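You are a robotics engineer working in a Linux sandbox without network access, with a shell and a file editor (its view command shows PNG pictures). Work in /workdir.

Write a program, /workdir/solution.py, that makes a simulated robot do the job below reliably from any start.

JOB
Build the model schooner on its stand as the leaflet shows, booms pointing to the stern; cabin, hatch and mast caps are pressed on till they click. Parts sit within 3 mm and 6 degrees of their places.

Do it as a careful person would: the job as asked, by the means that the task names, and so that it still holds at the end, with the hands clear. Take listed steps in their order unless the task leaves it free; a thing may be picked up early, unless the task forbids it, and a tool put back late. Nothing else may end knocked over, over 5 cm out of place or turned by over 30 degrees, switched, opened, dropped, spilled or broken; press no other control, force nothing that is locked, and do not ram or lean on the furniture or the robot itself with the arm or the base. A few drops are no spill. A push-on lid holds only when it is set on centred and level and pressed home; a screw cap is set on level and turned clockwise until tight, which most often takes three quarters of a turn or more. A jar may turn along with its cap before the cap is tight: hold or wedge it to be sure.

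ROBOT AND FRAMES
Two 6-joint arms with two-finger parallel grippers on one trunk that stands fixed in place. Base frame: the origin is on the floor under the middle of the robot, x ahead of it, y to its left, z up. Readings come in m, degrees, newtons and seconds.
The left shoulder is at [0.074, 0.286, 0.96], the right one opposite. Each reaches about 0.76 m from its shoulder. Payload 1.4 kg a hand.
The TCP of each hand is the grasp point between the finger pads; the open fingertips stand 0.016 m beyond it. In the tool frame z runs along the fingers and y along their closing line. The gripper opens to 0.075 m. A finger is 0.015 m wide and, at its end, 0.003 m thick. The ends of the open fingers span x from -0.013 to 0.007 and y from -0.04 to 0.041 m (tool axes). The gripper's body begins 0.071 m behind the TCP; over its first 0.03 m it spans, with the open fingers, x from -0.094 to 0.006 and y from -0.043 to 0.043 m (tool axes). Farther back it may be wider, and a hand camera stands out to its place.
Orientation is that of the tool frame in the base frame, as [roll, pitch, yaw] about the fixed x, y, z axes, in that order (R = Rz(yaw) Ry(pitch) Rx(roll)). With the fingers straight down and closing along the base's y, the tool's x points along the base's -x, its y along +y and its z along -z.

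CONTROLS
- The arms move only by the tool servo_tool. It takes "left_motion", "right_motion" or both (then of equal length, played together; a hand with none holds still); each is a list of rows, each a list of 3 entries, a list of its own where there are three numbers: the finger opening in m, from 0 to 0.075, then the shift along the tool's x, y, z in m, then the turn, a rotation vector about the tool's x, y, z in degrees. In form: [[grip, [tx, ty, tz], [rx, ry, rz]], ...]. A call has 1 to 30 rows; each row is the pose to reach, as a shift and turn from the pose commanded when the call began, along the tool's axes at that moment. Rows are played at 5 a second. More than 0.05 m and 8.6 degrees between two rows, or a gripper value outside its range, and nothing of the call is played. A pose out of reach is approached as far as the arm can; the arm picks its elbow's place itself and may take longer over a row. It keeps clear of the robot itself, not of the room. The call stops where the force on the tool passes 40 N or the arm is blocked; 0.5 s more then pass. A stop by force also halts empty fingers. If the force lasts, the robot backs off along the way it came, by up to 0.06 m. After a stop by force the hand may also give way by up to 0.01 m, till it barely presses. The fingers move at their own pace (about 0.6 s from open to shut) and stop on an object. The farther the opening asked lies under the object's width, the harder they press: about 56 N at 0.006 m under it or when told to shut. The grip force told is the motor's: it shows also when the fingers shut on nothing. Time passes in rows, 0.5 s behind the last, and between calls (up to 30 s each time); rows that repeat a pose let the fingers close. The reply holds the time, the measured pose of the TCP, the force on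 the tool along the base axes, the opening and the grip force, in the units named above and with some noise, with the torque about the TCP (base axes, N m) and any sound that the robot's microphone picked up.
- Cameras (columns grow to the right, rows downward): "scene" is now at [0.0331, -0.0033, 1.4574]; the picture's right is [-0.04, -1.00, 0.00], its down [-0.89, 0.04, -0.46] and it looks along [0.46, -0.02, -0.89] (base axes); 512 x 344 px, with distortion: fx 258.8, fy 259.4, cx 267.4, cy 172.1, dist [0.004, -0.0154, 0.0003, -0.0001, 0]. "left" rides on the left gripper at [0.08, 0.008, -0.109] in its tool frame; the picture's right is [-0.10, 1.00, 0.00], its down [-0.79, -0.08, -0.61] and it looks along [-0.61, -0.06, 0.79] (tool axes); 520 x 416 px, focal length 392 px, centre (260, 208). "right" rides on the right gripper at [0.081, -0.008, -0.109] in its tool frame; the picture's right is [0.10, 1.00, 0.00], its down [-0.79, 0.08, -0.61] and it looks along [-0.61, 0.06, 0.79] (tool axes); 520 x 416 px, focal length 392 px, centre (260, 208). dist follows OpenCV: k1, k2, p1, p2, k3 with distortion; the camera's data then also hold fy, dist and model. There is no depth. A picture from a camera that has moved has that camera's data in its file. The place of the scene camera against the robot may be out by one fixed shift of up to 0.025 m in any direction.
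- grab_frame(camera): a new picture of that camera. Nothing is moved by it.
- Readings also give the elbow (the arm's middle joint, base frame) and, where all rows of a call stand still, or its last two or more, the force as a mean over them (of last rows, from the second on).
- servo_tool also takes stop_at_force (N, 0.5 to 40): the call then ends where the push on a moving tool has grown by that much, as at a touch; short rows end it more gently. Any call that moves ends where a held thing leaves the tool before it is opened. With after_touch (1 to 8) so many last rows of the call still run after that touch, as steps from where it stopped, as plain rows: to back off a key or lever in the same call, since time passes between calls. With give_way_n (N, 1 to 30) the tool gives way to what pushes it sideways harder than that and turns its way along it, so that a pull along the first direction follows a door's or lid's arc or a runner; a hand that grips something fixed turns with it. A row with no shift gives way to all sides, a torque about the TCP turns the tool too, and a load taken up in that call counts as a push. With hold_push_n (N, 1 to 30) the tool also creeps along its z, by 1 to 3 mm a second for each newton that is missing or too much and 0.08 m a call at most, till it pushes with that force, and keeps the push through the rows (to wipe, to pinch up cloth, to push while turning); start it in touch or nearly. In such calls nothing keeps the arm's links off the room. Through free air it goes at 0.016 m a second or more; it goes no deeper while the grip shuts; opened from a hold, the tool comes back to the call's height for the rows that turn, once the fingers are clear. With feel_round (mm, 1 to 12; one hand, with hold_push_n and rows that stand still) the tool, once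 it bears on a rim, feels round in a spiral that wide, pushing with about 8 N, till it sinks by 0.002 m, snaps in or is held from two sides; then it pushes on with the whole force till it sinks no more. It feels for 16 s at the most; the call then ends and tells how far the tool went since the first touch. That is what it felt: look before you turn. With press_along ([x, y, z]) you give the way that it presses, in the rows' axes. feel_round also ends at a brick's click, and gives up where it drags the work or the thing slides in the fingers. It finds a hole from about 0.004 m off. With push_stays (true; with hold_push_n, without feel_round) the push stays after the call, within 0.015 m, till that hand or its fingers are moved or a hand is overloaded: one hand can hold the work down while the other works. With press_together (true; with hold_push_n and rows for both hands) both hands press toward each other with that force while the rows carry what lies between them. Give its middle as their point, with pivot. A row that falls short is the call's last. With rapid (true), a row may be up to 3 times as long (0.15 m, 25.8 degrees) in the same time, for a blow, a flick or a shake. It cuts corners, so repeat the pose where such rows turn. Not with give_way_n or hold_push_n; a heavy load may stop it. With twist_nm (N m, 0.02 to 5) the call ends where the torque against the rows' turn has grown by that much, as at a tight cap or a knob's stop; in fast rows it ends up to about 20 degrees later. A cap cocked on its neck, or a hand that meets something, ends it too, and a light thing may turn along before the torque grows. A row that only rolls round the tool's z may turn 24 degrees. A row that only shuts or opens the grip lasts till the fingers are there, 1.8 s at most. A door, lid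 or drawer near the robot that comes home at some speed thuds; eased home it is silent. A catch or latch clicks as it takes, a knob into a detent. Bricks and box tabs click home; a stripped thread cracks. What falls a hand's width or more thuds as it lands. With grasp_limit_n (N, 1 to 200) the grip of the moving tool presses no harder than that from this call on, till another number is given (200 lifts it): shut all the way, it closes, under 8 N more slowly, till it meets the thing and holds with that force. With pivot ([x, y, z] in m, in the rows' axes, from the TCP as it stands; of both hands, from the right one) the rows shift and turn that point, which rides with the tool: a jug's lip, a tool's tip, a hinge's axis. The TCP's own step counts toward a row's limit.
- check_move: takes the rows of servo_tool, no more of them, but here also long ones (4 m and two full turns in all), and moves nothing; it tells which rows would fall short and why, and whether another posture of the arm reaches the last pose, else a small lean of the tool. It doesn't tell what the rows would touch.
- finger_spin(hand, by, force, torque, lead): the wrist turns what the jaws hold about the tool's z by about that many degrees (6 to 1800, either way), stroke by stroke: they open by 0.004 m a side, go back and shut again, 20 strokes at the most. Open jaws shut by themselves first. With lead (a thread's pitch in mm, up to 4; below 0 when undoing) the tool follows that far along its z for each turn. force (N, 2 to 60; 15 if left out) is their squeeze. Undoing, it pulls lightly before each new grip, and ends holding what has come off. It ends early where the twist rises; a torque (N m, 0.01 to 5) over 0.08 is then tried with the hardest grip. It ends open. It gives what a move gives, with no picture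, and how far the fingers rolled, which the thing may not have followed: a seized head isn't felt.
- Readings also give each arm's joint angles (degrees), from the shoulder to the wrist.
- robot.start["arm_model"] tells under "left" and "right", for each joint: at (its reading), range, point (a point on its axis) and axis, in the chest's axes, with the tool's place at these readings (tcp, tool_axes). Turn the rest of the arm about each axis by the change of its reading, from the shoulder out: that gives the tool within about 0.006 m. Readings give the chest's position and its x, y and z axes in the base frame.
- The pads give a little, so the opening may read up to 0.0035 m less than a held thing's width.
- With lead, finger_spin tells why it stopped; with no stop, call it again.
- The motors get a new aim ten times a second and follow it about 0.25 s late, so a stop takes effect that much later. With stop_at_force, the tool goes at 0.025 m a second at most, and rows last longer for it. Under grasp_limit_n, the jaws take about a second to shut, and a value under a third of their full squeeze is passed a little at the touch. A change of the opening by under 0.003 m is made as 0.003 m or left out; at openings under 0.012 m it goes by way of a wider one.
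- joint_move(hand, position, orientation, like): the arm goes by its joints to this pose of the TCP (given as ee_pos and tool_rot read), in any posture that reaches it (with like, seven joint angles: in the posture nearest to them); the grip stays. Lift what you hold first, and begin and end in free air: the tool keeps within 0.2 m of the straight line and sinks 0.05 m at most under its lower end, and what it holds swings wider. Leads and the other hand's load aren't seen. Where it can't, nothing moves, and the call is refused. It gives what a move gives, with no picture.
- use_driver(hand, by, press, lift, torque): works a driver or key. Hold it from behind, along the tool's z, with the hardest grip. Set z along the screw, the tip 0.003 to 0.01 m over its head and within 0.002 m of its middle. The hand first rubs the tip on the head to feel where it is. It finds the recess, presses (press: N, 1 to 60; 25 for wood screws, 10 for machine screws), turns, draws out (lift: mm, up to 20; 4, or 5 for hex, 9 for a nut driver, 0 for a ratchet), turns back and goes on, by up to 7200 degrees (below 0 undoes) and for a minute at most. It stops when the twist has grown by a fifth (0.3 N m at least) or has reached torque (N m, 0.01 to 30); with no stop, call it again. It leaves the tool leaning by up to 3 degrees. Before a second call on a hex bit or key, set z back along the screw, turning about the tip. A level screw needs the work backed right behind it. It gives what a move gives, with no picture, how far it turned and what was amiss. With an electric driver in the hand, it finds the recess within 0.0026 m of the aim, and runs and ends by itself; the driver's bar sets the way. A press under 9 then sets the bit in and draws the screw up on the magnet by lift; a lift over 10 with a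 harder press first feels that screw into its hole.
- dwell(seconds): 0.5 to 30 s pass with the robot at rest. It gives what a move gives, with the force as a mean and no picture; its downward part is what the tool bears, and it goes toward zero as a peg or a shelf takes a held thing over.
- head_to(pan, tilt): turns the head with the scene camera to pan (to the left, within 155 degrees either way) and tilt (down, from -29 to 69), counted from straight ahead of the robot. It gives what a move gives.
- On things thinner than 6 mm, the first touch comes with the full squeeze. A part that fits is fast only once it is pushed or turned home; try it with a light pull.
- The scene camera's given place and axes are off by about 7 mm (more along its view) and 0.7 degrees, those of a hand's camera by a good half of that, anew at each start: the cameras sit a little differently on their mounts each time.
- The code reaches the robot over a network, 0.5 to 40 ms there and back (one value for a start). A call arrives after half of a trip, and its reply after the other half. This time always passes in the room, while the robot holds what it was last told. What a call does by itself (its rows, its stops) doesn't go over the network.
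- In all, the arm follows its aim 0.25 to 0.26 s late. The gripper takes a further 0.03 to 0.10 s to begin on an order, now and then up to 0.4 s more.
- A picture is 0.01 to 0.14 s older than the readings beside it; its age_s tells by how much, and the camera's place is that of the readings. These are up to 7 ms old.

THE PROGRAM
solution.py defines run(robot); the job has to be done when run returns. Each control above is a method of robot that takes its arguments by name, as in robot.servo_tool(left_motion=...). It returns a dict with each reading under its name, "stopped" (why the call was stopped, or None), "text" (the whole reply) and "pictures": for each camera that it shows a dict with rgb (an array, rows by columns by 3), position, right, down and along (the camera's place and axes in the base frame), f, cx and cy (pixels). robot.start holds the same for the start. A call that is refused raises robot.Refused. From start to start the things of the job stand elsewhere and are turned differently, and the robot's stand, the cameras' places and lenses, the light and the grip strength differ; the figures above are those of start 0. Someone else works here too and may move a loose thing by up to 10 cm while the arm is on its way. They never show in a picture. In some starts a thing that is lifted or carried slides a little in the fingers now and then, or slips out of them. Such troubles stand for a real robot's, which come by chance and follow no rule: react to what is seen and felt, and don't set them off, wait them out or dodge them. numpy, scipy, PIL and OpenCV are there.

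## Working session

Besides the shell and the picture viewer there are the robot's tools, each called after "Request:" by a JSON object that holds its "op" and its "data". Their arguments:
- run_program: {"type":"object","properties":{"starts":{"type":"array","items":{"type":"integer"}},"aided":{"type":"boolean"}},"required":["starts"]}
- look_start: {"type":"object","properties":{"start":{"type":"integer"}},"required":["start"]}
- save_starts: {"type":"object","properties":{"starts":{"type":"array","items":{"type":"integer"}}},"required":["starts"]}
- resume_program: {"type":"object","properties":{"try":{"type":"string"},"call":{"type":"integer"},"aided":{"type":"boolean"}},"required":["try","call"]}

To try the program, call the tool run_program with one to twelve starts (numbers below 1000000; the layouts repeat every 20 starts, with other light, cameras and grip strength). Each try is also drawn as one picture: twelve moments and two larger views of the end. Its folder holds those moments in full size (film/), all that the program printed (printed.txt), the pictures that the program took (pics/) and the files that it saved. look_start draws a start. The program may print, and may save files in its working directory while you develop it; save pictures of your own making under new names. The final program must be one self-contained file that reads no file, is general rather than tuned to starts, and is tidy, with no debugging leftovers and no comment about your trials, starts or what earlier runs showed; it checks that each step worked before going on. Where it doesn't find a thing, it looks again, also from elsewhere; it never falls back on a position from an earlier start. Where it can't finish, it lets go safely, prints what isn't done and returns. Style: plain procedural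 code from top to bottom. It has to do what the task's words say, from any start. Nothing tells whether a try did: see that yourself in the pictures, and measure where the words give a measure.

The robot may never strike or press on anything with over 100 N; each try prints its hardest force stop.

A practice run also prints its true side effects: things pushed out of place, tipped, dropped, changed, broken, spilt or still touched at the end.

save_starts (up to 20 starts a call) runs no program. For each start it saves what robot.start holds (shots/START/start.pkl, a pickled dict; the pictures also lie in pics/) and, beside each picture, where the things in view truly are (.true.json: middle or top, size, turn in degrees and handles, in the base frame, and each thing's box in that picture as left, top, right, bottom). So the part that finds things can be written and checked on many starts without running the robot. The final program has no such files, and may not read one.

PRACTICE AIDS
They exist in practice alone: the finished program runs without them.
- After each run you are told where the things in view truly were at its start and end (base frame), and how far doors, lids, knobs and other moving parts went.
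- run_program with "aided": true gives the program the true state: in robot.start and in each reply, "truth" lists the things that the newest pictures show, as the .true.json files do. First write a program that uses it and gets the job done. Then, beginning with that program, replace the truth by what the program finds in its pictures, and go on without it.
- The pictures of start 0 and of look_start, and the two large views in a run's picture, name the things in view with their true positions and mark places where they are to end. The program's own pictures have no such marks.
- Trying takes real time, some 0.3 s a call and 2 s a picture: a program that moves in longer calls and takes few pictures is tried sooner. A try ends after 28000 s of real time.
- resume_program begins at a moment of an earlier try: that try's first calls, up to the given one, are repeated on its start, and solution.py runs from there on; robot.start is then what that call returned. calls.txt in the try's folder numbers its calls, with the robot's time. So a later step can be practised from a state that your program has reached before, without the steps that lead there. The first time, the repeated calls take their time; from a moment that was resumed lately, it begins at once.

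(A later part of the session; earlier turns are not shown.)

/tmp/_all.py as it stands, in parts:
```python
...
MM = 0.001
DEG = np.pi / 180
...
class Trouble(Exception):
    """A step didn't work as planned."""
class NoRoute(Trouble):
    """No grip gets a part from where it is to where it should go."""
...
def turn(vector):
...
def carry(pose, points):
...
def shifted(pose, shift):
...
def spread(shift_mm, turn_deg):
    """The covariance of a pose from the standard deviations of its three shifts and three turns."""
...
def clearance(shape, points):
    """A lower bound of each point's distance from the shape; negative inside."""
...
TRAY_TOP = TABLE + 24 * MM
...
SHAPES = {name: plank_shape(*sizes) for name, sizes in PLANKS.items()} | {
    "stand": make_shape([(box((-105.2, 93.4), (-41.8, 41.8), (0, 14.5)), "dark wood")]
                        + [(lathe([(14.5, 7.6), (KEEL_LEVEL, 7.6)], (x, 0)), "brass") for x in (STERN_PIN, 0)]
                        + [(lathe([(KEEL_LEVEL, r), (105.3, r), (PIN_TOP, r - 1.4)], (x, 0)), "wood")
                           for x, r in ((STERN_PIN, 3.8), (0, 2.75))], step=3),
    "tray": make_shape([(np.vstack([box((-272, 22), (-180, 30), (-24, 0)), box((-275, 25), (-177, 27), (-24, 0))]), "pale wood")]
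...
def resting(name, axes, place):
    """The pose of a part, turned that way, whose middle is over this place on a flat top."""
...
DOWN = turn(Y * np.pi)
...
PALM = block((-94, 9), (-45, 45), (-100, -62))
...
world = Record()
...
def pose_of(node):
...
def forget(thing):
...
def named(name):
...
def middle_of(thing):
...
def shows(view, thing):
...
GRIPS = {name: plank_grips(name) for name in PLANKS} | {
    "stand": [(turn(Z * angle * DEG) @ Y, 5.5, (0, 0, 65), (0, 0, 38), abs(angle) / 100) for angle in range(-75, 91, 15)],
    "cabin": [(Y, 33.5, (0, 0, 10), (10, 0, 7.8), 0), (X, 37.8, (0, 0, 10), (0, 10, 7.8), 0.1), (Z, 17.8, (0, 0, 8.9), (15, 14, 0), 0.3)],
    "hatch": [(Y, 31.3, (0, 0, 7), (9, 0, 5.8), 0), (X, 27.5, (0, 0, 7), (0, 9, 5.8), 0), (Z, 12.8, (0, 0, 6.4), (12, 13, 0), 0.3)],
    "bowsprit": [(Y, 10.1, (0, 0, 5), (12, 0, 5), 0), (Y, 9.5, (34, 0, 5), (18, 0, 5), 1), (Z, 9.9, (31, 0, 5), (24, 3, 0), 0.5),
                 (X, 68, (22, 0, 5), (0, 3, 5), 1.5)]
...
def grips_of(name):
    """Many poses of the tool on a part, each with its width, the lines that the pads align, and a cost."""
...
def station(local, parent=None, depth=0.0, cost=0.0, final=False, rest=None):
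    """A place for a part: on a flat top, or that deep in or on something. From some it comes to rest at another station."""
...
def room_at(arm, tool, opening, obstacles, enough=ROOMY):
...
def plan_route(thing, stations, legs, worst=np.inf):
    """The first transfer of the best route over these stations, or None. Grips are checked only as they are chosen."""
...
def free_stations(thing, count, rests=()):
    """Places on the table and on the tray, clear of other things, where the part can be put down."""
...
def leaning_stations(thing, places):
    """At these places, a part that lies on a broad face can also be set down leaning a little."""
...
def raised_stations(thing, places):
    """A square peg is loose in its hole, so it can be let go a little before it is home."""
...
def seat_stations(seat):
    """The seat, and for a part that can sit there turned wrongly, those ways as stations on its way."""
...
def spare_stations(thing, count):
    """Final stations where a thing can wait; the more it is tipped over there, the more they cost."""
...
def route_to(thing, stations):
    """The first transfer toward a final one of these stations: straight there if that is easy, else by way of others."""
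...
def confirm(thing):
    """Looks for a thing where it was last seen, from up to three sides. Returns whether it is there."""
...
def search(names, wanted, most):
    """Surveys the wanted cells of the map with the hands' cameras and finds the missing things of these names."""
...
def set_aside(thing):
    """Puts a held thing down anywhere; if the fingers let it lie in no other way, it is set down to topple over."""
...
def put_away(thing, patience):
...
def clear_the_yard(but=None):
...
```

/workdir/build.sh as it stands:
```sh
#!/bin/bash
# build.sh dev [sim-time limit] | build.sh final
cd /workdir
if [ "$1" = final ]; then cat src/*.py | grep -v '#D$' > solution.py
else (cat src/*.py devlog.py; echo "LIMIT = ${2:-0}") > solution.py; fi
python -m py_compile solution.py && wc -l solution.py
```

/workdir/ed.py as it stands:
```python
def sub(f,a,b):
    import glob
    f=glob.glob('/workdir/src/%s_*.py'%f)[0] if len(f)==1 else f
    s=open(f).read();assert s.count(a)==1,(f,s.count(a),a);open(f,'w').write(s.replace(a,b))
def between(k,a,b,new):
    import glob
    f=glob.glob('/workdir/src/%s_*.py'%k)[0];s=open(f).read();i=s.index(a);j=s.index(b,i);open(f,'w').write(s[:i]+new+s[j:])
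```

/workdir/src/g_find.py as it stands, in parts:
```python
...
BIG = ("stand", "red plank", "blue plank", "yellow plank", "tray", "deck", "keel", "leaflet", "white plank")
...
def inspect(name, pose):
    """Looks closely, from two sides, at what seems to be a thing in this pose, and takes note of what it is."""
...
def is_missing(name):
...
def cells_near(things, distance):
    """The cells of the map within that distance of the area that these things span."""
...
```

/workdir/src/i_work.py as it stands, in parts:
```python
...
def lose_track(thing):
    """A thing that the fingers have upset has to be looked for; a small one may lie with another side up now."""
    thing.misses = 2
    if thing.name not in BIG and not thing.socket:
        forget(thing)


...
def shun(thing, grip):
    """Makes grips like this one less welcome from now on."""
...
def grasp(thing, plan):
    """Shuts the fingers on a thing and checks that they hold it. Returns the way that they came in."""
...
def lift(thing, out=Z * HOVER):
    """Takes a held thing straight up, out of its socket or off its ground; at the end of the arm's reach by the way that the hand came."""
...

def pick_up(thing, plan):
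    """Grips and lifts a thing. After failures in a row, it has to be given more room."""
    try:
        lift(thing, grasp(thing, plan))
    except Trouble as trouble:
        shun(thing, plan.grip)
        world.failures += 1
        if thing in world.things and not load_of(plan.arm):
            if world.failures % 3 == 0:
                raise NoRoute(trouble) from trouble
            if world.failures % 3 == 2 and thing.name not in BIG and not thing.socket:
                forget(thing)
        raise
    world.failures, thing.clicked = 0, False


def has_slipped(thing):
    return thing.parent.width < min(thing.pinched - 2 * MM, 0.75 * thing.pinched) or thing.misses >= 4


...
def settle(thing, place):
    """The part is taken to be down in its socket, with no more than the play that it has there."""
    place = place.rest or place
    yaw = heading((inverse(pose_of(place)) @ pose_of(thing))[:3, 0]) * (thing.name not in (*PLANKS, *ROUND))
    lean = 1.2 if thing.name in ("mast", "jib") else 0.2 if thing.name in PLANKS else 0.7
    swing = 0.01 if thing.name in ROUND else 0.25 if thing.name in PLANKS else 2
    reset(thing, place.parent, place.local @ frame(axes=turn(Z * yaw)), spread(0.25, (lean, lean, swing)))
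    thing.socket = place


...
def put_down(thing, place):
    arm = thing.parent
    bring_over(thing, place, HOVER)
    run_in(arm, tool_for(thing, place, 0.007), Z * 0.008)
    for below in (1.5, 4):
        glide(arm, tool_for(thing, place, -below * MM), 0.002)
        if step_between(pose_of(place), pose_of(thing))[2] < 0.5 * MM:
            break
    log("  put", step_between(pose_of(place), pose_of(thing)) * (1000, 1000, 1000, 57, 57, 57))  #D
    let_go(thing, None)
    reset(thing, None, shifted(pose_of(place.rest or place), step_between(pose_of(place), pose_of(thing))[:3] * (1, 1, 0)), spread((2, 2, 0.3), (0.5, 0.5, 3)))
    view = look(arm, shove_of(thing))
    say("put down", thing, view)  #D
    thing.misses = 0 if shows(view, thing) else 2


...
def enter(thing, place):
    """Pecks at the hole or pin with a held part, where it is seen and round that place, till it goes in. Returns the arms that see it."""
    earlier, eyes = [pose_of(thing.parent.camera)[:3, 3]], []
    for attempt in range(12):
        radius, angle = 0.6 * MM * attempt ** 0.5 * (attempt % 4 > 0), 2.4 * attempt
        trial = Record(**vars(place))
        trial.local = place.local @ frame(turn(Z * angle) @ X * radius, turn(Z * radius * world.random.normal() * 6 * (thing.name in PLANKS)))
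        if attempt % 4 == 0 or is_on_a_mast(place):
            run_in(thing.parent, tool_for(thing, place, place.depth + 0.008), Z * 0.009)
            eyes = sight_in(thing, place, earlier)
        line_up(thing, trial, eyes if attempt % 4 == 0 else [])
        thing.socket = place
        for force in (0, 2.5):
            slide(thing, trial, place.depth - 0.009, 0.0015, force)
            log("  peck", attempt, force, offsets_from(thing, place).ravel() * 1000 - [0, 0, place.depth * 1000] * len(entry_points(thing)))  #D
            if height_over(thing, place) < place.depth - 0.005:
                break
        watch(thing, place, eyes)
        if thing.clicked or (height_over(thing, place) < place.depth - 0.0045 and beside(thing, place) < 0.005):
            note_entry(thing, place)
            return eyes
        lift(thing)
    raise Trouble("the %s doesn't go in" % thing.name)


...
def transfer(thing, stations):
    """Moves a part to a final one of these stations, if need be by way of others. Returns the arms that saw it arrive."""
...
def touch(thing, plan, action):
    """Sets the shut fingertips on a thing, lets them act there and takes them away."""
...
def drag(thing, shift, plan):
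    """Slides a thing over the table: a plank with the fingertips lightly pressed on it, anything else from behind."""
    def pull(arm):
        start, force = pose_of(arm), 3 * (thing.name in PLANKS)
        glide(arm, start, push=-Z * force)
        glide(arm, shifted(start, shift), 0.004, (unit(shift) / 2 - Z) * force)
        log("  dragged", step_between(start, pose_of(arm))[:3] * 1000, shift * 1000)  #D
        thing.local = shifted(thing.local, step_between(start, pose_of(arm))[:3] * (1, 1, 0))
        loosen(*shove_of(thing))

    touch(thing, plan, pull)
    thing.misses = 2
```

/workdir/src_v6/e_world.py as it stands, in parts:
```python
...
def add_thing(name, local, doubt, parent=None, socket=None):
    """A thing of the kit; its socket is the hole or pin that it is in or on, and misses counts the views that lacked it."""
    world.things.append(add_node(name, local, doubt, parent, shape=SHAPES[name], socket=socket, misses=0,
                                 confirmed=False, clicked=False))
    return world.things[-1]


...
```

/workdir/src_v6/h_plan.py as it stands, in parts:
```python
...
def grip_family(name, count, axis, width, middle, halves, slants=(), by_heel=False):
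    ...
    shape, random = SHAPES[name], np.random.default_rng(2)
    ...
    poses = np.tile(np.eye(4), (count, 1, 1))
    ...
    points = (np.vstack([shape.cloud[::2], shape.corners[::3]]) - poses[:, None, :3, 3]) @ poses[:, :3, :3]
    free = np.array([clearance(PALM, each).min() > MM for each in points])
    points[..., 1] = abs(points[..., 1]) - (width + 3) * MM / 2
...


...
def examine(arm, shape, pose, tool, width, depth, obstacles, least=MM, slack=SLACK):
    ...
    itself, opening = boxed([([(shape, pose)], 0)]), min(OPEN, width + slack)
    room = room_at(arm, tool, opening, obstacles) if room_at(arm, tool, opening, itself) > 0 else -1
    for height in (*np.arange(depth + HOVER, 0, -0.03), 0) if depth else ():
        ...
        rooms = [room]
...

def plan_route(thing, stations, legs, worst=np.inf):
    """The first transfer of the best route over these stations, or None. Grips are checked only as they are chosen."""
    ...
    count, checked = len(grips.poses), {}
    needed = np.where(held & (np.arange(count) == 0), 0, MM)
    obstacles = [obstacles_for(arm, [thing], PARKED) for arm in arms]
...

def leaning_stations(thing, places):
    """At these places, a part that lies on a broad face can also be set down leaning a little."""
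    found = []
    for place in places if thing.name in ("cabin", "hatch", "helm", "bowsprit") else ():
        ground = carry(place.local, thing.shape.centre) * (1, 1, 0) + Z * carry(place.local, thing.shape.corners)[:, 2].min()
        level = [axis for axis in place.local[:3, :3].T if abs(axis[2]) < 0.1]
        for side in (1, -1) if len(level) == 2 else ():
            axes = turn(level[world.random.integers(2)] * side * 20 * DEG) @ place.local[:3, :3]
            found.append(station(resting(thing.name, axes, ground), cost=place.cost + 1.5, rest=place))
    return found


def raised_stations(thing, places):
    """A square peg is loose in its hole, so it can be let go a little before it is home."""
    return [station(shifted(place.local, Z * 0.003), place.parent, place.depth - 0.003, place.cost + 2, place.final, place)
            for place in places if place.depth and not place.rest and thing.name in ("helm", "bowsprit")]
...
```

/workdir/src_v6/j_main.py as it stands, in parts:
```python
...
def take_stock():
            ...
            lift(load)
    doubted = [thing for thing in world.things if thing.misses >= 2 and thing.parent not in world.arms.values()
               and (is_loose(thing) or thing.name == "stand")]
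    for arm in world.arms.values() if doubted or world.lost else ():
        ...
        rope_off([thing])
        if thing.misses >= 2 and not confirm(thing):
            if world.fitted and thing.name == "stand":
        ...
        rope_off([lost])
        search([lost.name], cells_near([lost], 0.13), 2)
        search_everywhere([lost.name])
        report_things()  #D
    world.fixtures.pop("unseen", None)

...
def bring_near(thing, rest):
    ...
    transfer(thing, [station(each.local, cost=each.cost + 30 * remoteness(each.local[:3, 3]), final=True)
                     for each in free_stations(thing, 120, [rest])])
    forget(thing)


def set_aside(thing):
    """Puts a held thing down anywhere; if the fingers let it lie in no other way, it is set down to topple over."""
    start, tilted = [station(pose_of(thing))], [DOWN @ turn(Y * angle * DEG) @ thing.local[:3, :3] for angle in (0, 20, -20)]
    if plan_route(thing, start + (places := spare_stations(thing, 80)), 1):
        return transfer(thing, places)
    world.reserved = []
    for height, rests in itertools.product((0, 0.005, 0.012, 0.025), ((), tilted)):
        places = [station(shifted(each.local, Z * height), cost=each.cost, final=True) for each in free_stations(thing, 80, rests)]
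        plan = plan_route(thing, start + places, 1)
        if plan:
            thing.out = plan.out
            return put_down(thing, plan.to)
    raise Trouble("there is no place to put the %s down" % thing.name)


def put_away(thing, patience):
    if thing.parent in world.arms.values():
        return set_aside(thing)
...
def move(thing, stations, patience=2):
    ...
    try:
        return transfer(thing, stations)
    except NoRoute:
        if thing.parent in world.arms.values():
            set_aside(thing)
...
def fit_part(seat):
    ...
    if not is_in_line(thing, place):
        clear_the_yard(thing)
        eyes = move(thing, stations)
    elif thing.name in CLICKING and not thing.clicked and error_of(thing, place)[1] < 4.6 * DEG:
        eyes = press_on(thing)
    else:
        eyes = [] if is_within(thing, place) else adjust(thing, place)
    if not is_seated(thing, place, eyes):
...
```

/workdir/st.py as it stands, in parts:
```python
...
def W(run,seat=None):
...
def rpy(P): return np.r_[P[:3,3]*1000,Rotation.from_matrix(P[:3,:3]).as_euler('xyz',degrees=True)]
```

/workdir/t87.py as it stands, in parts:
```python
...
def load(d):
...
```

```bash
cd /workdir && cat src/f_motion.py
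```

```text
# ---------------------------------------------------------------- moving

RUN_UP = np.array([0.35, 0.6, 0.6, 0.8, 0.9, 0.8]) * DEG
ESCAPES = [(0.04, 0), (0.08, 0), (0.12, 0), (0.16, 0), (0.2, 0), (0, 0.03), (0.04, 0.04), (0, 0.08), (0.1, 0.08)]  # up and back


def leeway(arm, q):
    """How far each joint is from its limit; the wrist also has to stay ahead of the shoulder."""
    reading, upper, lower = q - arm.errors[0], q[..., 1:2], q[..., 1:2] + q[..., 2:3]
    out = UPPER_ARM * np.sin(upper) + FOREARM[0] * np.cos(lower) + FOREARM[2] * np.sin(lower)
    return np.where(out > 0.08, np.minimum(reading - LOWEST, HIGHEST - reading), -1)


def is_cramped(arm, q, margin):
    """Whether the hand comes that near to its own upper arm or to the column under it."""
    if q[2] + q[3] < 70 * DEG:
        return False
    bodies, column = arm_bodies(arm, q, OPEN), (COLUMN, arm.parent.local @ frame(axes=turn(Z * q[0])))
    return gap(bodies[:3] + bodies[-1:], boxed([([bodies[4], column], 0)]), margin, floor=0) < margin


def reach(arm, tool):
    """The joint angles for this pose of the tool, or None."""
    q = joints_for(arm.parent.local, tool)
    return q if leeway(arm, q).min() > 0 and not is_cramped(arm, q, 0.016) else None


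def joints_or_trouble(arm, tool):
    q = reach(arm, tool)
    if q is None:
        raise Trouble("out of the %s arm's reach" % arm.name)
    return q


def tool_at(arm, q):
    return link_poses(arm.parent.local, q)[6]


def load_of(arm):
    return next((thing for thing in world.things if thing.parent is arm), None)


def other_arm(arm):
    return world.arms[OTHER[arm.name]]


def obstacles_for(arm, without=(), other_at=None):
    """All that this arm has to keep clear of, with the other arm where it is or in the given posture."""
    things = [thing for thing in world.things if not any(rides_on(thing, other) for other in (arm, *without))]
    return boxed([(placed(things), 0), (world.fixtures.values(), 0.004), (arm_bodies(other_arm(arm), other_at), 0.025)])


def boxed(groups):
    """Obstacles from groups of bodies, each group with a distance to keep on top."""
    bodies = [body for group, _ in groups for body in group]
    clouds = [carry(pose, shape.cloud) for shape, pose in bodies]
    return Record(bodies=bodies, clouds=clouds, pads=np.array([pad for group, pad in groups for _ in group]),
                  low=np.array([cloud.min(0) for cloud in clouds]), high=np.array([cloud.max(0) for cloud in clouds]))


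def gap(bodies, obstacles, enough=0.05, floor=TABLE, hopeless=-3 * MM):
    """The least distance of these bodies from the table and the obstacles, up to what is enough."""
    least = enough
    for shape, pose in bodies:
        corners = carry(pose, shape.corners)
        low, high = corners.min(0), corners.max(0)
        least = min(least, low[2] - floor)
        apart = np.maximum(obstacles.low - high, low - obstacles.high).max(1) - obstacles.pads
        for k in np.flatnonzero(apart < least):
            if least < hopeless:
                return least
            (other, other_pose), cloud, pad = obstacles.bodies[k], obstacles.clouds[k], obstacles.pads[k]
            near = cloud[(np.maximum(low - cloud, cloud - high) < max(least, 0) + pad).all(1)]
            if len(near):
                least = min(least, clearance(shape, (near - pose[:3, 3]) @ pose[:3, :3]).min() - pad)
            least = min(least, clearance(other, carry(inverse(other_pose) @ pose, shape.cloud)).min() - pad)
    return least


def moving_bodies(arm, q, opening=None):
    """The bodies of the arm and of its load at these joint angles."""
    bodies = arm_bodies(arm, q, opening)
    return bodies + [(thing.shape, bodies[2][1] @ thing.local) for thing in world.things if thing.parent is arm]


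def span(one, two):
    return lengths((one - two) * LEVERS)


def within_limits(arm, q):
    return np.clip(q, LOWEST + arm.errors[0] + DEG, HIGHEST + arm.errors[0] - DEG)


def tightened(corners, is_free):
    """The way with its needless corners left out and the others drawn in."""
    rest, corners = corners[1:], corners[:1]
    while rest:
        skip = next((n for n in range(len(rest) - 1, 0, -1) if is_free(corners[-1], rest[n])), 0)
        corners, rest = corners + [rest[skip]], rest[skip + 1:]
    for share, k in itertools.product((0.6, 0.35, 0.2), range(1, len(corners) - 1)):
        before, corner, after = corners[k - 1:k + 2]
        chord = before + (after - before) * span(before, corner) / (span(before, corner) + span(corner, after))
        nearer = corner + share * (chord - corner)
        if is_free(before, nearer) and is_free(nearer, after):
            corners[k] = nearer
    return corners


def find_way(arm, goal):
    """Corner postures of a free way to the goal, or None: two trees of postures grow from its ends till they meet."""
    obstacles, start, opening = obstacles_for(arm), arm.q, max(arm.opening, arm.width)
    limits = np.minimum(np.minimum(leeway(arm, start), leeway(arm, goal)), 0) - 1e-9
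    ends = [(gap(moving_bodies(arm, end, opening), obstacles, hopeless=-1) - 2 * MM, end) for end in (start, goal)]

    def advance(a, b, margin):
        done, last = 0.0, a
        while done < span(a, b):
            q = a + (b - a) * done / span(a, b)
            needed = min(margin, *(room + 8 * margin * span(q, end) for room, end in ends))
            spare = gap(moving_bodies(arm, q, opening), obstacles, needed + 0.04, hopeless=needed) - needed
            if spare < 0 or (leeway(arm, q) < limits).any() or (span(q, start) > 0.03 and is_cramped(arm, q, 0.012)):
                return last
            done, last = done + 0.6 * spare + 0.005, q
        return b

    def grow(tree, toward, margin):
        branch = tree[span(np.array([branch[-1] for branch in tree]), toward).argmin()]
        tip = advance(branch[-1], toward, margin)
        if tip is toward or span(tip, branch[-1]) > 0.01:
            tree.append(branch + [tip if tip is toward else 0.8 * tip + 0.2 * branch[-1]])
        return tip is toward

    for margin, rounds in ((0.022, 80), (0.013, 200), (0.005, 500)):
        trees = [[start]], [[goal]]
        for k in range(rounds):
            near, far = trees[k % 2], trees[1 - k % 2]
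            if k < 19:
                tool, (up, back) = tool_at(arm, near[0][0]), ESCAPES[(k - 1) // 2]
                aim = joints_for(arm.parent.local, shifted(tool, Z * up - tool[:3, 2] * back))
            else:
                tip = near[world.random.integers(len(near))][-1]
                aim = tip + world.random.uniform() * (PARKED - tip) * (0, 1, 1, 0.5, 0.5, 0) * (k % 3 > 0)
                aim = aim + world.random.normal(size=6) * world.random.uniform(0.02, 0.16) / np.sqrt(LEVERS)
            count = len(near)
            if k:
                grow(near, within_limits(arm, aim), margin)
            if (len(near) > count or not k) and grow(far, near[-1][-1], margin):
                if margin < 0.01: log("  hard way", margin, k)  #D
                return tightened(trees[0][-1] + trees[1][-1][-2::-1], lambda a, b: advance(a, b, margin) is b)
    log("no way", [round(room * 1000) for room, _ in ends], start / DEG, goal / DEG)  #D
    return None


def note_sound(arm, heard):
    """A snap tells that the part at the hand has clicked home, a pop that it has come off again."""
    parts = [thing for thing in world.things if thing.name in CLICKING and thing.socket]
    for sound in re.findall("click|snap|pop", str(heard)) if parts else ():
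        min(parts, key=lambda part: norm(middle_of(part) - pose_of(arm)[:3, 3])).clicked = sound != "pop"


def send(arm, aims):
    """Plays these poses, given as the robot reads them, as rows."""
    for first in range(0, len(aims), 30):
        rows = [inverse(arm.command) @ aim for aim in aims[first:first + 30]]
        rows = [[arm.opening, row[:3, 3].tolist(), (turn_of(row[:3, :3]) / DEG).tolist()] for row in rows]
        reply = note_reply(world.robot.servo_tool(**{arm.name + "_motion": rows}))
        arm.command = aims[first:first + 30][-1]
        note_sound(arm, reply.get("heard"))
        if reply.get("heard"): log("  heard", reply["heard"])  #D
        if "out of reach" in reply["text"]:
            log("  short row", arm.q / DEG)  #D
            arm.synced = False
        if reply["stopped"]:
            for each in world.arms.values():
                each.command, each.synced = read_tool(reply, each.name), False
            for load in filter(None, map(load_of, world.arms.values())) if "left the tool" in reply["stopped"] else ():
                load.pinched = np.inf
            raise Trouble("the %s arm was stopped: %s" % (arm.name, reply["stopped"]))


def aim_for(arm, q, push):
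    """What to ask of the joints so that they rest at q: ahead of it by their friction, by the load and by a push of the tool."""
    effects, torques = joint_effects(q)
    load, point = load_of(arm), Z * 0.016
    if load:
        point, push = carry(load.local, load.shape.centre), push + Z * sum(solid.weight for solid in load.shape.solids)
    extra = effects.T @ np.concatenate([push, np.cross(tool_at(arm, q)[:3, :3] @ point, push)])
    lead = np.where(arm.forward, 1, -1) * (FRICTION[0] + FRICTION[1] * abs(torques)) + arm.trim
    lead += extra * (1 / STIFFNESS + np.maximum(arm.errors[1], 0) * (norm(push) > 4))
    return np.clip(q - (arm.errors * error_terms(arm, q)).sum(0) + lead, LOWEST, HIGHEST)


def play(arm, path, pushes=(0, 0, 0)):
    """Follows a path of true joint angles, with a push for all of it or for each posture."""
    aims, last, asked = [], arm.q, joints_for(SHOULDERS[arm.name], arm.command)
    for q, push in zip(path, np.broadcast_to(pushes, (len(path), 3))):
        back = np.where(arm.forward, last - q, q - last) * LEVERS
        arm.forward, last = arm.forward ^ (back > 0.45 * MM), np.where((back < 0) | (back > 0.45 * MM), q, last)
        aim = aim_for(arm, q, push)
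        step = joint_effects(aim)[0] @ (aim - asked)
        count = math.ceil(max(norm(step[:3]) / 0.042, norm(step[3:]) / (7.2 * DEG), 1))
        aims += [link_poses(SHOULDERS[arm.name], each)[6] for each in np.linspace(asked, aim, count + 1)[1:]]
        asked = aim
    send(arm, aims)


def note_trim(arm, q):
    """Learns from where a slow move through free air has ended how the aim has to be trimmed."""
    arm.trim = np.clip(arm.trim + (q - arm.q) / (1.4 + 0.6 * arm.trims), -3 * DEG, 3 * DEG)
    arm.trims = min(arm.trims + 1, 3)


def sync(arm):
    """Makes the robot's commanded pose known again, by a move of the joints to where the arm is."""
    aim = link_poses(SHOULDERS[arm.name], aim_for(arm, arm.q, np.zeros(3)))[6]
    angles = Rotation.from_matrix(aim[:3, :3]).as_euler("xyz", degrees=True)
    try:
        note_reply(world.robot.joint_move(hand=arm.name, position=aim[:3, 3].tolist(), orientation=angles.tolist()))
        arm.command, arm.synced = aim, True
    except world.robot.Refused:
        log("  sync refused")  #D
        arm.synced = False


def travel(arm, goal, alone=False):
    """Goes to a posture by a free way; unless it has to manage alone, the other arm is parked if it is in the way."""
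    other = other_arm(arm)
    alone, bodies = alone or load_of(other) or is_parked(other), boxed([(arm_bodies(other), 0.025)])
    if not alone and goal is not PARKED and min(gap(moving_bodies(arm, q), bodies, floor=0) for q in np.linspace(goal, arm.q, 5)[:-1]) < 0.02:
        park(other)
    arm.trim, arm.trims = np.zeros(6), 0
    if not arm.synced:
        sync(arm)
    corners, path = find_way(arm, goal), []
    if not corners and not alone and not is_parked(other):
        travel(other, PARKED, True)
        corners = find_way(arm, goal)
    if not corners:
        raise Trouble("no free way for the %s arm" % arm.name)
    for a, b in zip(corners, corners[1:]):
        tools = [tool_at(arm, q) for q in np.linspace(a, b, 6)]
        steps = [step_between(one, two) for one, two in zip(tools, tools[1:])]
        count = math.ceil(5 * max(max(norm(step[:3]) / 0.035, norm(step[3:]) / (6 * DEG)) for step in steps) + 1e-6)
        path += [*np.linspace(a, b, count + 1)[1:], b]
    play(arm, path)
    if span(arm.q, goal) > 0.012:
        play(arm, [goal] * 3)
    if span(arm.q, goal) > 0.03:
        arm.synced = False
        raise Trouble("the %s arm didn't get where it was sent" % arm.name)


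def is_parked(arm):
    return abs(arm.q - PARKED).max() < 5 * DEG


def park(arm):
    if not is_parked(arm):
        travel(arm, PARKED)


def glide(arm, goal, pace=0.01, push=(0, 0, 0)):
    """Moves the tool straight to the goal, by that far a row. Returns the joint angles that it should end with."""
    start = pose_of(arm)
    step = step_between(start, goal)
    count = math.ceil(max(norm(step[:3]) / pace, norm(step[3:]) / (4 * DEG), 1))
    path = [joints_for(arm.parent.local, nudged(start, step * min(1, k / count))) for k in range(1, count + 2)]
    play(arm, path, push)
    return path[-1]


def run_in(arm, goal, back):
    """Comes to the goal from a little way back, so that each joint always runs in from the same side."""
    q = joints_or_trouble(arm, goal)
    run = joints_for(arm.parent.local, shifted(goal, back)) - q
    run = np.maximum(abs(run), RUN_UP) * np.where(run > -0.02 * DEG, 1, -1)
    run *= min(1, *((leeway(arm, q) + 3 * DEG) / abs(run)), 5 * DEG / abs(run).max())
    play(arm, [q + run * share for share in (0.7, 1, 1, 0.6, 0.3, 0.15, 0.06, 0, 0)])
    note_trim(arm, q)


def set_opening(arm, opening):
    arm.opening = opening
    send(arm, [arm.command] * 2)


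# ---------------------------------------------------------------- choosing where to look from

def view_postures(arm, target, distance, count, tilt):
    """Postures in which the camera looks past the fingertips at the target, from about that distance."""
    mount = arm.camera.local
    for _ in range(count):
        yaw, pitch, roll, far, up, side = world.random.uniform(-1, 1, 6)
        axes = turn(Z * yaw * np.pi) @ turn(Y * (pitch + 0.3) * -tilt * DEG) @ turn(X * roll * tilt * 0.7 * DEG) @ DOWN
        sight = mount[:3, :3] @ unit((0.12 * side, -0.2 + 0.1 * up, 1))
        q = reach(arm, frame(target - axes @ (mount[:3, 3] + sight * distance * (1 + 0.12 * far)), axes))
        if q is not None and leeway(arm, q).min() > 3 * DEG:
            yield q


def view_from(arm, q, without=()):
    """What the arm's camera would have before it in this posture."""
    blockers = placed(thing for thing in world.things if not rides_on(thing, arm) and thing not in without)
    own = moving_bodies(arm, q, OPEN)
    return Record(pose=own[2][1] @ arm.camera.local, focal=392, centre=np.array([260, 208]), size=np.array([520, 416]),
                  blockers=blockers + own[:3] + own[8:] + arm_bodies(other_arm(arm)))


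def first_free(arm, postures, avoid=()):
    """The first of these postures that leaves the open hand plenty of room, or None."""
    obstacles = [obstacles_for(arm, other_at=None if load_of(other_arm(arm)) else PARKED), boxed([([PLATFORM, *avoid], 0.02)])]
    return next((q for q in postures if all(gap(moving_bodies(arm, q, OPEN), each) > 0.018 for each in obstacles)), None)


def best_view(arm, things, target, distance, earlier=(), avoid=()):
    """A free posture from which the things show well near the target, from another side than the earlier places, or None."""
    scored = []
    for q in itertools.islice(view_postures(arm, target, distance, 2000, 65), 100):
        amounts = []
        for thing in things:
            view, pose = view_from(arm, q, [thing]), pose_of(thing)
            edges = visible_edges(thing.shape, pose, view)
            amounts.append(edges.weights @ np.exp(-lengths(carry(pose, thing.shape.points[edges.index]) - target) / 0.06))
        sight = view.pose[:3, 3] - target
        fresh = min([1] + [0.1 + norm(np.cross(unit(sight), unit(place - target))) for place in earlier])
        fresh *= 1 + (len(things) > 1 and in_sight(view_from(arm, q), target[None])[0])
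        scored.append((np.prod(amounts) ** (1 / len(things)) * fresh / norm(sight) / (1 + 0.3 * span(q, arm.q)), len(scored), q))
    return first_free(arm, [q for score, _, q in sorted(scored, reverse=True) if score > 0], avoid)


def go_to_see(things, target, distance, earlier=(), avoid=(), arms=None):
    """Brings the camera of an empty hand to where it shows these things. Returns that arm, or None."""
    arms = arms or sorted(world.arms.values(), key=lambda arm: norm(arm.parent.local[:3, 3] - target))
    for factor, arm in itertools.product((1, 1.35, 1.8), arms):
        posture = None if load_of(arm) else best_view(arm, things, target, distance * factor, earlier, avoid)
        if posture is not None:
            arm.opening = OPEN
            travel(arm, posture)
            return arm
    return None
```

```bash
cd /workdir && cat runs/01[5678]_*/printed.txt | grep '^Trouble' | sed 's/[0-9.]\+//g' | cut -c1-80 | sort | uniq -c | sort -rn | head -50; echo; grep -h "put down" runs/018_*/printed.txt | cut -c1-120 | head -40
```

```text
     90 Trouble: there is no place to put the jib down
     68 Trouble: there is no place to put the helm down
     62 Trouble: there is no way to move the helm
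     45 Trouble: there is no way to move the white plank
     30 Trouble: there is no way to move the bowsprit
     29 Trouble: the cabin hasn't clicked
     28 Trouble: there is no place to put the mast down
     27 Trouble: there is no way to move the stand
     15 Trouble: there is no way to move the red plank
     15 Trouble: the left arm was stopped: stopped in row  (left hand): the held thing l
     15 Trouble: the large gaff doesn't sit as it should
     14 Trouble: there is no way to move the blue plank
     14 Trouble: the fingertips can't get at the hatch
     14 Trouble: 'large gaff'
     14 Trouble: 'jib'
     13 Trouble: the small gaff doesn't sit as it should
     13 Trouble: the helm can't be found
     13 Trouble: the fingers missed the helm
     12 Trouble: the jib doesn't sit as it should
     11 Trouble: the cabin doesn't sit as it should
     10 Trouble: there is no way to move the large gaff
     10 Trouble: no free way for the left arm
      9 Trouble: there is no way to move the hatch
      9 Trouble: the stand can't be found
      9 Trouble: the right arm didn't get where it was sent
      8 Trouble: the hatch doesn't sit as it should
      7 Trouble: the stand isn't where it was
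      7 Trouble: the hatch hasn't clicked
      6 Trouble: there is no way to move the small gaff
      6 Trouble: the keel doesn't sit as it should
      5 Trouble: the white plank isn't where it was
      5 Trouble: the right arm was stopped: stopped in row  (right hand): the held thing
      5 Trouble: the left arm didn't get where it was sent
      4 Trouble: there is no way to move the deck
      4 Trouble: the right arm was stopped: stopped in row  (right hand): the arm was bl
      4 Trouble: the red plank doesn't sit as it should
      4 Trouble: the main cap doesn't sit as it should
      4 Trouble: the jib doesn't go in
      4 Trouble: the helm doesn't go in
      4 Trouble: the fingertips can't get at the helm
      3 Trouble: there is no way to move the cask
      3 Trouble: the white plank doesn't sit as it should
      3 Trouble: the large gaff isn't where it was
      3 Trouble: the fingers missed the deck
      3 Trouble: no room for the fingers at the white plank
      3 Trouble: no room for the fingers at the jib
      2 Trouble: there is no way to move the jib
      2 Trouble: there is no way to move the cabin
      2 Trouble: the yellow plank isn't where it was
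      2 Trouble: the small gaff can't be found

 443   #67 put down cask 0.54/0.80/51 s0 n3 err [ 4 -2  0]
 477   #72 put down stand 0.68/0.96/163 s4 n8 err [ 2 -1  0]
1142   #198 put down large  0.65/0.96/195 s2 n1 err [ 5 -2  1]
1188   #203 put down mast 0.54/0.90/129 s15 n1 err [-2 -1  0]
1396   #224 put down helm BAD 0.14/0.21/76 s5 n7 err [20  1  0]
 475   #76 put down stand 0.70/1.04/223 s1 n15 err [ 4 -7  0]
 711   #118 put down white  0.88/1.22/89 s2 n2 err [ 5 -5  0]
1188   #214 put down mast 0.58/0.94/133 s1 n7 bad keel err [ 5 -6  0]
1245   #219 put down mast 0.50/0.84/133 s19 n2 err [ 7 -4  0]
1284   #223 put down helm 0.45/0.67/64 s2 n5 err [ 6 -6  0]
1498   #259 put down bowspr 0.77/1.11/135 s1 n7 err [ 6 -4  0]
1866   #334 put down small  0.70/0.93/111 s4 n4 err [ 5 -3  1]
 350   #46 put down stand 0.68/1.00/157 s3 n12 err [-3 -5  0]
1138   #182 put down helm 0.46/0.75/69 s1 n1 err [-3 -5  0]
1170   #187 put down helm 0.56/0.83/66 s2 n2 err [-3 -4  0]
 399   #56 put down stand 0.63/0.94/203 s2 n5 err [-5  5  0]
 969   #167 put down helm 0.39/0.69/69 s1 n4 err [-1  5  0]
1135   #194 put down mast 0.46/0.82/119 s1 n2 err [-5  5  0]
1169   #199 put down bowspr 0.56/0.89/75 s1 n1 err [-8  5  0]
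1267   #216 put down cask BAD 0.25/0.44/52 s27 n1 err [-4 19 -3]
1391   #239 put down cask 0.51/0.78/57 s1 n3 err [-7  3  0]
 313   #44 put down bowspr 0.76/1.11/90 s0 n4 err [ 0 -1  0]
 421   #59 put down stand 0.67/0.95/150 s3 n12 err [ 0 -2  0]
1117   #185 put down helm BAD 0.38/0.63/55 s1 n7 err [ 0 -3  0]
 378   #53 put down stand 0.62/0.91/161 s6 n12 bad cabin err [ 0 -2  0]
 407   #58 put down keel 0.40/0.75/82 s0 n4 err [ 1 -6  0]
 960   #167 put down helm 0.42/0.72/65 s1 n1 err [ 2 -4  0]
 351   #48 put down stand 0.68/0.95/179 s3 n10 err [ 0 11  0]
 449   #67 put down helm 0.48/0.75/53 s0 n3 err [0 9 0]
 642   #104 put down white  0.78/1.12/108 s2 n1 err [1 9 0]
1196   #215 put down bowspr BAD 0.06/0.20/72 s0 n8 err [ 4  2 -1]
2169   #410 put down bowspr 0.59/0.95/149 s1 n2 err [ 3 10  0]
2265   #428 put down bowspr 0.65/1.00/88 s0 n2 err [ 4 10  0]
3050   #563 put down jib 0.54/0.88/165 s3 n3 err [ 1  8 -1]
 378   #58 put down stand 0.75/1.04/146 s4 n6 err [ 4 -2  0]
 586   #94 put down white  0.83/1.17/87 s1 n3 err [ 4 -1  0]
1112   #188 put down hatch BAD 0.23/0.39/102 s12 n10
1206   #201 put down hatch BAD 0.18/0.32/101 s1 n6 bad white 
1386   #229 put down helm 0.38/0.65/60 s3 n3 err [ 4 -1  0]
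1532   #250 put down small  0.71/0.95/112 s3 n6 err [ 5 -1  1]
```

```bash
cd /workdir && cat > e_tmp.py <<'EOF'
from ed import *
sub('i','''    thing.misses = 2
    if thing.name not in BIG and not thing.socket:
        forget(thing)
''','''    thing.misses, thing.upset = 2, thing.name not in BIG and not thing.socket
''')
between('i','def pick_up(','def has_slipped','''def pick_up(thing, plan):
    """Grips and lifts a thing, and counts the failures in a row."""
    try:
        lift(thing, grasp(thing, plan))
    except Trouble:
        shun(thing, plan.grip)
        world.failures += 1
        raise
    world.failures, thing.clicked = 0, False


''')
sub('i','''    thing.misses = 0 if shows(view, thing) else 2
''','''    if not shows(view, thing):
        lose_track(thing)
''')
sub('i','''    touch(thing, plan, pull)
    thing.misses = 2
''','''    touch(thing, plan, pull)
    lose_track(thing)
''')
sub('i','''    raise Trouble("the %s doesn't go in" % thing.name)
''','''    thing.upset = thing.shape.radius < 0.045 or place.parent.name == "tray"
    raise NoRoute("the %s doesn't go in as it is held" % thing.name)
''')
sub('e','''                                 confirmed=False, clicked=False))''','''                                 confirmed=False, upset=False, clicked=False))''')
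sub('j','''    doubted = [thing for thing in world.things if thing.misses >= 2 and thing.parent not in world.arms.values()
''','''    doubted = [thing for thing in world.things if (thing.misses >= 2 or thing.upset) and thing.parent not in world.arms.values()
''')
sub('j','''        if thing.misses >= 2 and not confirm(thing):''','''        if thing.upset or (thing.misses >= 2 and not confirm(thing)):''')
sub('j','''        search([lost.name], cells_near([lost], 0.13), 2)
''','''        search([lost.name], cells_near([lost], 0.13), 2)
        if is_missing(lost.name) and middle_of(lost)[2] < TRAY_TOP + 0.03:
            inspect(lost.name, lost.local)
''')
between('j','def set_aside(','def put_away(','''def set_aside(thing):
    """Puts a held thing down anywhere; if the fingers let it lie in no other way, it is set down to topple over."""
    start, tilted = [station(pose_of(thing))], [DOWN @ turn(Y * angle * DEG) @ thing.local[:3, :3] for angle in (0, 20, -20)]
    places = [place for place in spare_stations(thing, 80) if not (place.depth and thing.upset)]
    if plan_route(thing, start + places, 1):
        return transfer(thing, places)
    world.reserved = []
    for overlap, height, rests in itertools.product((0, 0.02), (0, 0.005, 0.012, 0.025), ((), tilted)):
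        places = [station(shifted(each.local, Z * height), cost=each.cost, final=True) for each in free_stations(thing, 80, rests)]
        plan = plan_route(thing, start + places, 1, overlap=overlap)
        if plan:
            thing.out = plan.out
            return put_down(thing, plan.to)
    raise Trouble("there is no place to put the %s down" % thing.name)


''')
sub('j','''    try:
        return transfer(thing, stations)
    except NoRoute:''','''    try:
        if patience and world.failures % 4 == 3:
            world.failures += 1
            raise NoRoute("the grips on the %s keep failing" % thing.name)
        return transfer(thing, stations)
    except NoRoute:''')
sub('j','''                     for each in free_stations(thing, 120, [rest])])
    forget(thing)''','''                     for each in free_stations(thing, 120, [rest])])
    lose_track(thing)''')
sub('j','''        clear_the_yard(thing)
        eyes = move''','''        clear_the_yard(thing)
        for jib in named("jib") if seat == "bowsprit" else ():
            if jib.parent is place.parent:
                world.fitted.pop("jib", None)
                put_away(jib, 2)
        eyes = move''')
sub('h','''clearance(PALM, each).min() > MM for''','''clearance(PALM, each).min() > 4 * MM for''')
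sub('h','''room_at(arm, tool, opening, itself) > 0 else -1''','''room_at(arm, tool, opening, itself) > least - MM else -1''')
sub('h','''def plan_route(thing, stations, legs, worst=np.inf):''','''def plan_route(thing, stations, legs, worst=np.inf, overlap=0.0):''')
sub('h','''(np.arange(count) == 0), 0, MM)''','''(np.arange(count) == 0), -overlap, MM)''')
between('h','def leaning_stations(','def raised_stations(','''def leaning_stations(thing, places):
    """At these places, a part can also be set down leaning a little to a side on which it is too broad to topple."""
    found = []
    for place in places if thing.name in ("cabin", "hatch", "helm", "bowsprit") else ():
        corners = carry(place.local, thing.shape.corners)
        ground = carry(place.local, thing.shape.centre) * (1, 1, 0) + Z * corners[:, 2].min()
        level = [axis for axis in place.local[:3, :3].T if abs(axis[2]) < 0.1]
        hinges = [axis for axis in level if np.ptp(corners @ np.cross(axis, Z)) > 0.7 * np.ptp(corners[:, 2])]
        for side in (1, -1) if hinges and len(level) == 2 else ():
            axes = turn(hinges[world.random.integers(len(hinges))] * side * 20 * DEG) @ place.local[:3, :3]
            found.append(station(resting(thing.name, axes, ground), cost=place.cost + 1.5, rest=place))
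    return found


''')
EOF
python e_tmp.py && ./build.sh dev 0 && cat st.py && python - <<'EOF'
from st import *
print({n:round(s.radius*1000) for n,s in SHAPES.items()})
EOF
```

```text
3115 solution.py
"""load a saved world: from st import *; W('016_start166','keel')"""
import pickle,glob,time,sys,numpy as np
np.set_printoptions(precision=1,suppress=True,linewidth=200)
exec(compile(''.join(open(f).read() for f in sorted(glob.glob('/workdir/src/*.py'))),'all','exec'),globals())
def log(*a): print(*a)
class _U(pickle.Unpickler):
    def persistent_load(s,k): return Record if k=='Record' else None if k=='robot' else PLATFORM if k=='PLATFORM' else SHAPES[k]
def W(run,seat=None):
    f=run if seat is None else sorted(glob.glob('/workdir/runs/%s/state_%s_*.pkl'%(run,seat)))[0]
    vars(world).clear();vars(world).update(dict(sought=[])|_U(open(f,'rb')).load())
def rpy(P): return np.r_[P[:3,3]*1000,Rotation.from_matrix(P[:3,:3]).as_euler('xyz',degrees=True)]
{'keel': 90, 'red plank': 106, 'white plank': 118, 'yellow plank': 127, 'blue plank': 133, 'deck': 135, 'stand': 120, 'tray': 183, 'cabin': 27, 'hatch': 22, 'bowsprit': 36, 'cask': 14, 'helm': 17, 'mast': 74, 'jib': 75, 'small gaff': 58, 'large gaff': 71, 'cap': 10, 'leaflet': 260}
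```

```bash
cd /workdir && export OMP_NUM_THREADS=1 OPENBLAS_NUM_THREADS=1 && cat > e_tmp.py <<'EOF'
from ed import *
sub('i','''spread(0.25, (lean, lean, swing)))
    thing.socket = place''','''spread(0.25, (lean, lean, swing)))
    thing.socket, thing.upset = place, False''')
sub('/workdir/st.py',""".load())
""",""".load())
    for t in world.things: vars(t).setdefault('upset',False)
""")
EOF
python e_tmp.py && python - <<'EOF'
from st import *
W('v/st_217_1626.pkl')
m=[t for t in world.things if t.parent in world.arms.values()][0]
print(m.name, rpy(m.local))
t=time.time()
for seat in ("main mast","foremast"):
    if seat not in world.fitted:
        p=route_to(m,seat_stations(seat)); print(seat,p and (p.value,p.to.final),time.time()-t)
start=[station(pose_of(m))]
p=plan_route(m,start+spare_stations(m,80),1); print(p and (p.value,p.to.depth),time.time()-t)
p=plan_route(m,start+spare_stations(m,80),1,overlap=0.02); print(p and (p.value,p.to.depth,p.out),time.time()-t)
print({n:len(grips_of(n).poses) for n in GRIPS})
EOF
```

```text
mast [  14.4    0.    56.2  179.9  -22.  -179.8]
foremast (np.float32(3.0215216), True) 0.23079967498779297
(np.float32(4.5216494), np.float64(0.021)) 1.1545531749725342
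(np.float32(4.5216494), np.float64(0.021), array([-0. , -0. ,  0.1])) 2.04160737991333
{'keel': 9505, 'red plank': 9021, 'white plank': 8642, 'yellow plank': 8540, 'blue plank': 8496, 'deck': 8463, 'stand': 5954, 'cabin': 10341, 'hatch': 10119, 'bowsprit': 9828, 'cask': 2162, 'helm': 5181, 'mast': 1144, 'jib': 3536, 'small gaff': 6083, 'large gaff': 5780, 'cap': 1785}
```

```bash
cd /workdir && export OMP_NUM_THREADS=1 OPENBLAS_NUM_THREADS=1 && cat dry.sh ds.sh && ./build.sh dev 0 && cp solution.py dry_solution.py && time FAST=1 timeout 570 ./dry.sh 0 1 2 3 4 5 6 8 9 10 13 18 >/dev/null 2>&1; ./ds.sh 0 1 2 3 4 5 6 8 9 10 13 18 | cut -c1-330
```

```text
#!/bin/bash
# dry.sh N.. : dry runs, two at a time -> v/dry/N.txt
export OMP_NUM_THREADS=1 OPENBLAS_NUM_THREADS=1; mkdir -p /workdir/v/dry; cd /workdir
printf "%s\n" "$@" | xargs -P2 -I{} sh -c 'timeout 1500 python fake.py {} > v/dry/{}.txt 2>&1'
for n in "$@"; do echo "$n: $(grep -c legs v/dry/$n.txt) moves $(grep -c Trouble v/dry/$n.txt) troubles $(grep -h 'FAILED\|CRASH' v/dry/$n.txt | head -1| cut -c1-60) $(grep -h END v/dry/$n.txt | awk '{printf "%d s cpu %d fitted %d",$3,$11,$13}')"; done
3115 solution.py
0: 22 moves 15 troubles   15 TROUBLE CRASH        ~~~~~~~~~~~~~~^^^^^^^^^^^^^ 388 s cpu 98 fitted 6
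1: 11 moves 9 troubles   67 TROUBLE CRASH        ~~~~~~~~~~~~~~^^^^^^^^^^^^^ 92 s cpu 26 fitted 0
2: 10 moves 9 troubles   17 TROUBLE CRASH        ~~~~~~~~~~~~~~^^^^^^^^^^^^^ 95 s cpu 54 fitted 0
3: 9 moves 9 troubles   15 TROUBLE CRASH        ~~~~~~~~~~~~~~^^^^^^^^^^^^^ 40 s cpu 49 fitted 0
4: 9 moves 9 troubles   15 TROUBLE CRASH        ~~~~~~~~~~~~~~^^^^^^^^^^^^^ 41 s cpu 49 fitted 0
5: 16 moves 10 troubles  281 TROUBLE CRASH        ~~~~~~~~~~~~~~^^^^^^^^^^^^^ 309 s cpu 21 fitted 6
6: 12 moves 9 troubles  106 TROUBLE CRASH        ~~~~~~~~~~~~~~^^^^^^^^^^^^^ 131 s cpu 26 fitted 1
8: 12 moves 9 troubles  107 TROUBLE CRASH        ~~~~~~~~~~~~~~^^^^^^^^^^^^^ 132 s cpu 25 fitted 1
9: 21 moves 13 troubles   16 TROUBLE CRASH        ~~~~~~~~~~~~~~^^^^^^^^^^^^^ 417 s cpu 49 fitted 6
10: 18 moves 10 troubles  328 TROUBLE CRASH        ~~~~~~~~~~~~~~^^^^^^^^^^^^^ 353 s cpu 27 fitted 6
13: 24 moves 15 troubles   39 TROUBLE CRASH        ~~~~~~~~~~~~~~^^^^^^^^^^^^^ 443 s cpu 89 fitted 6
18: 11 moves 9 troubles   68 TROUBLE CRASH        ~~~~~~~~~~~~~~^^^^^^^^^^^^^ 93 s cpu 25 fitted 0
real	4m54.803s
user	8m49.106s
sys	0m8.645s
```

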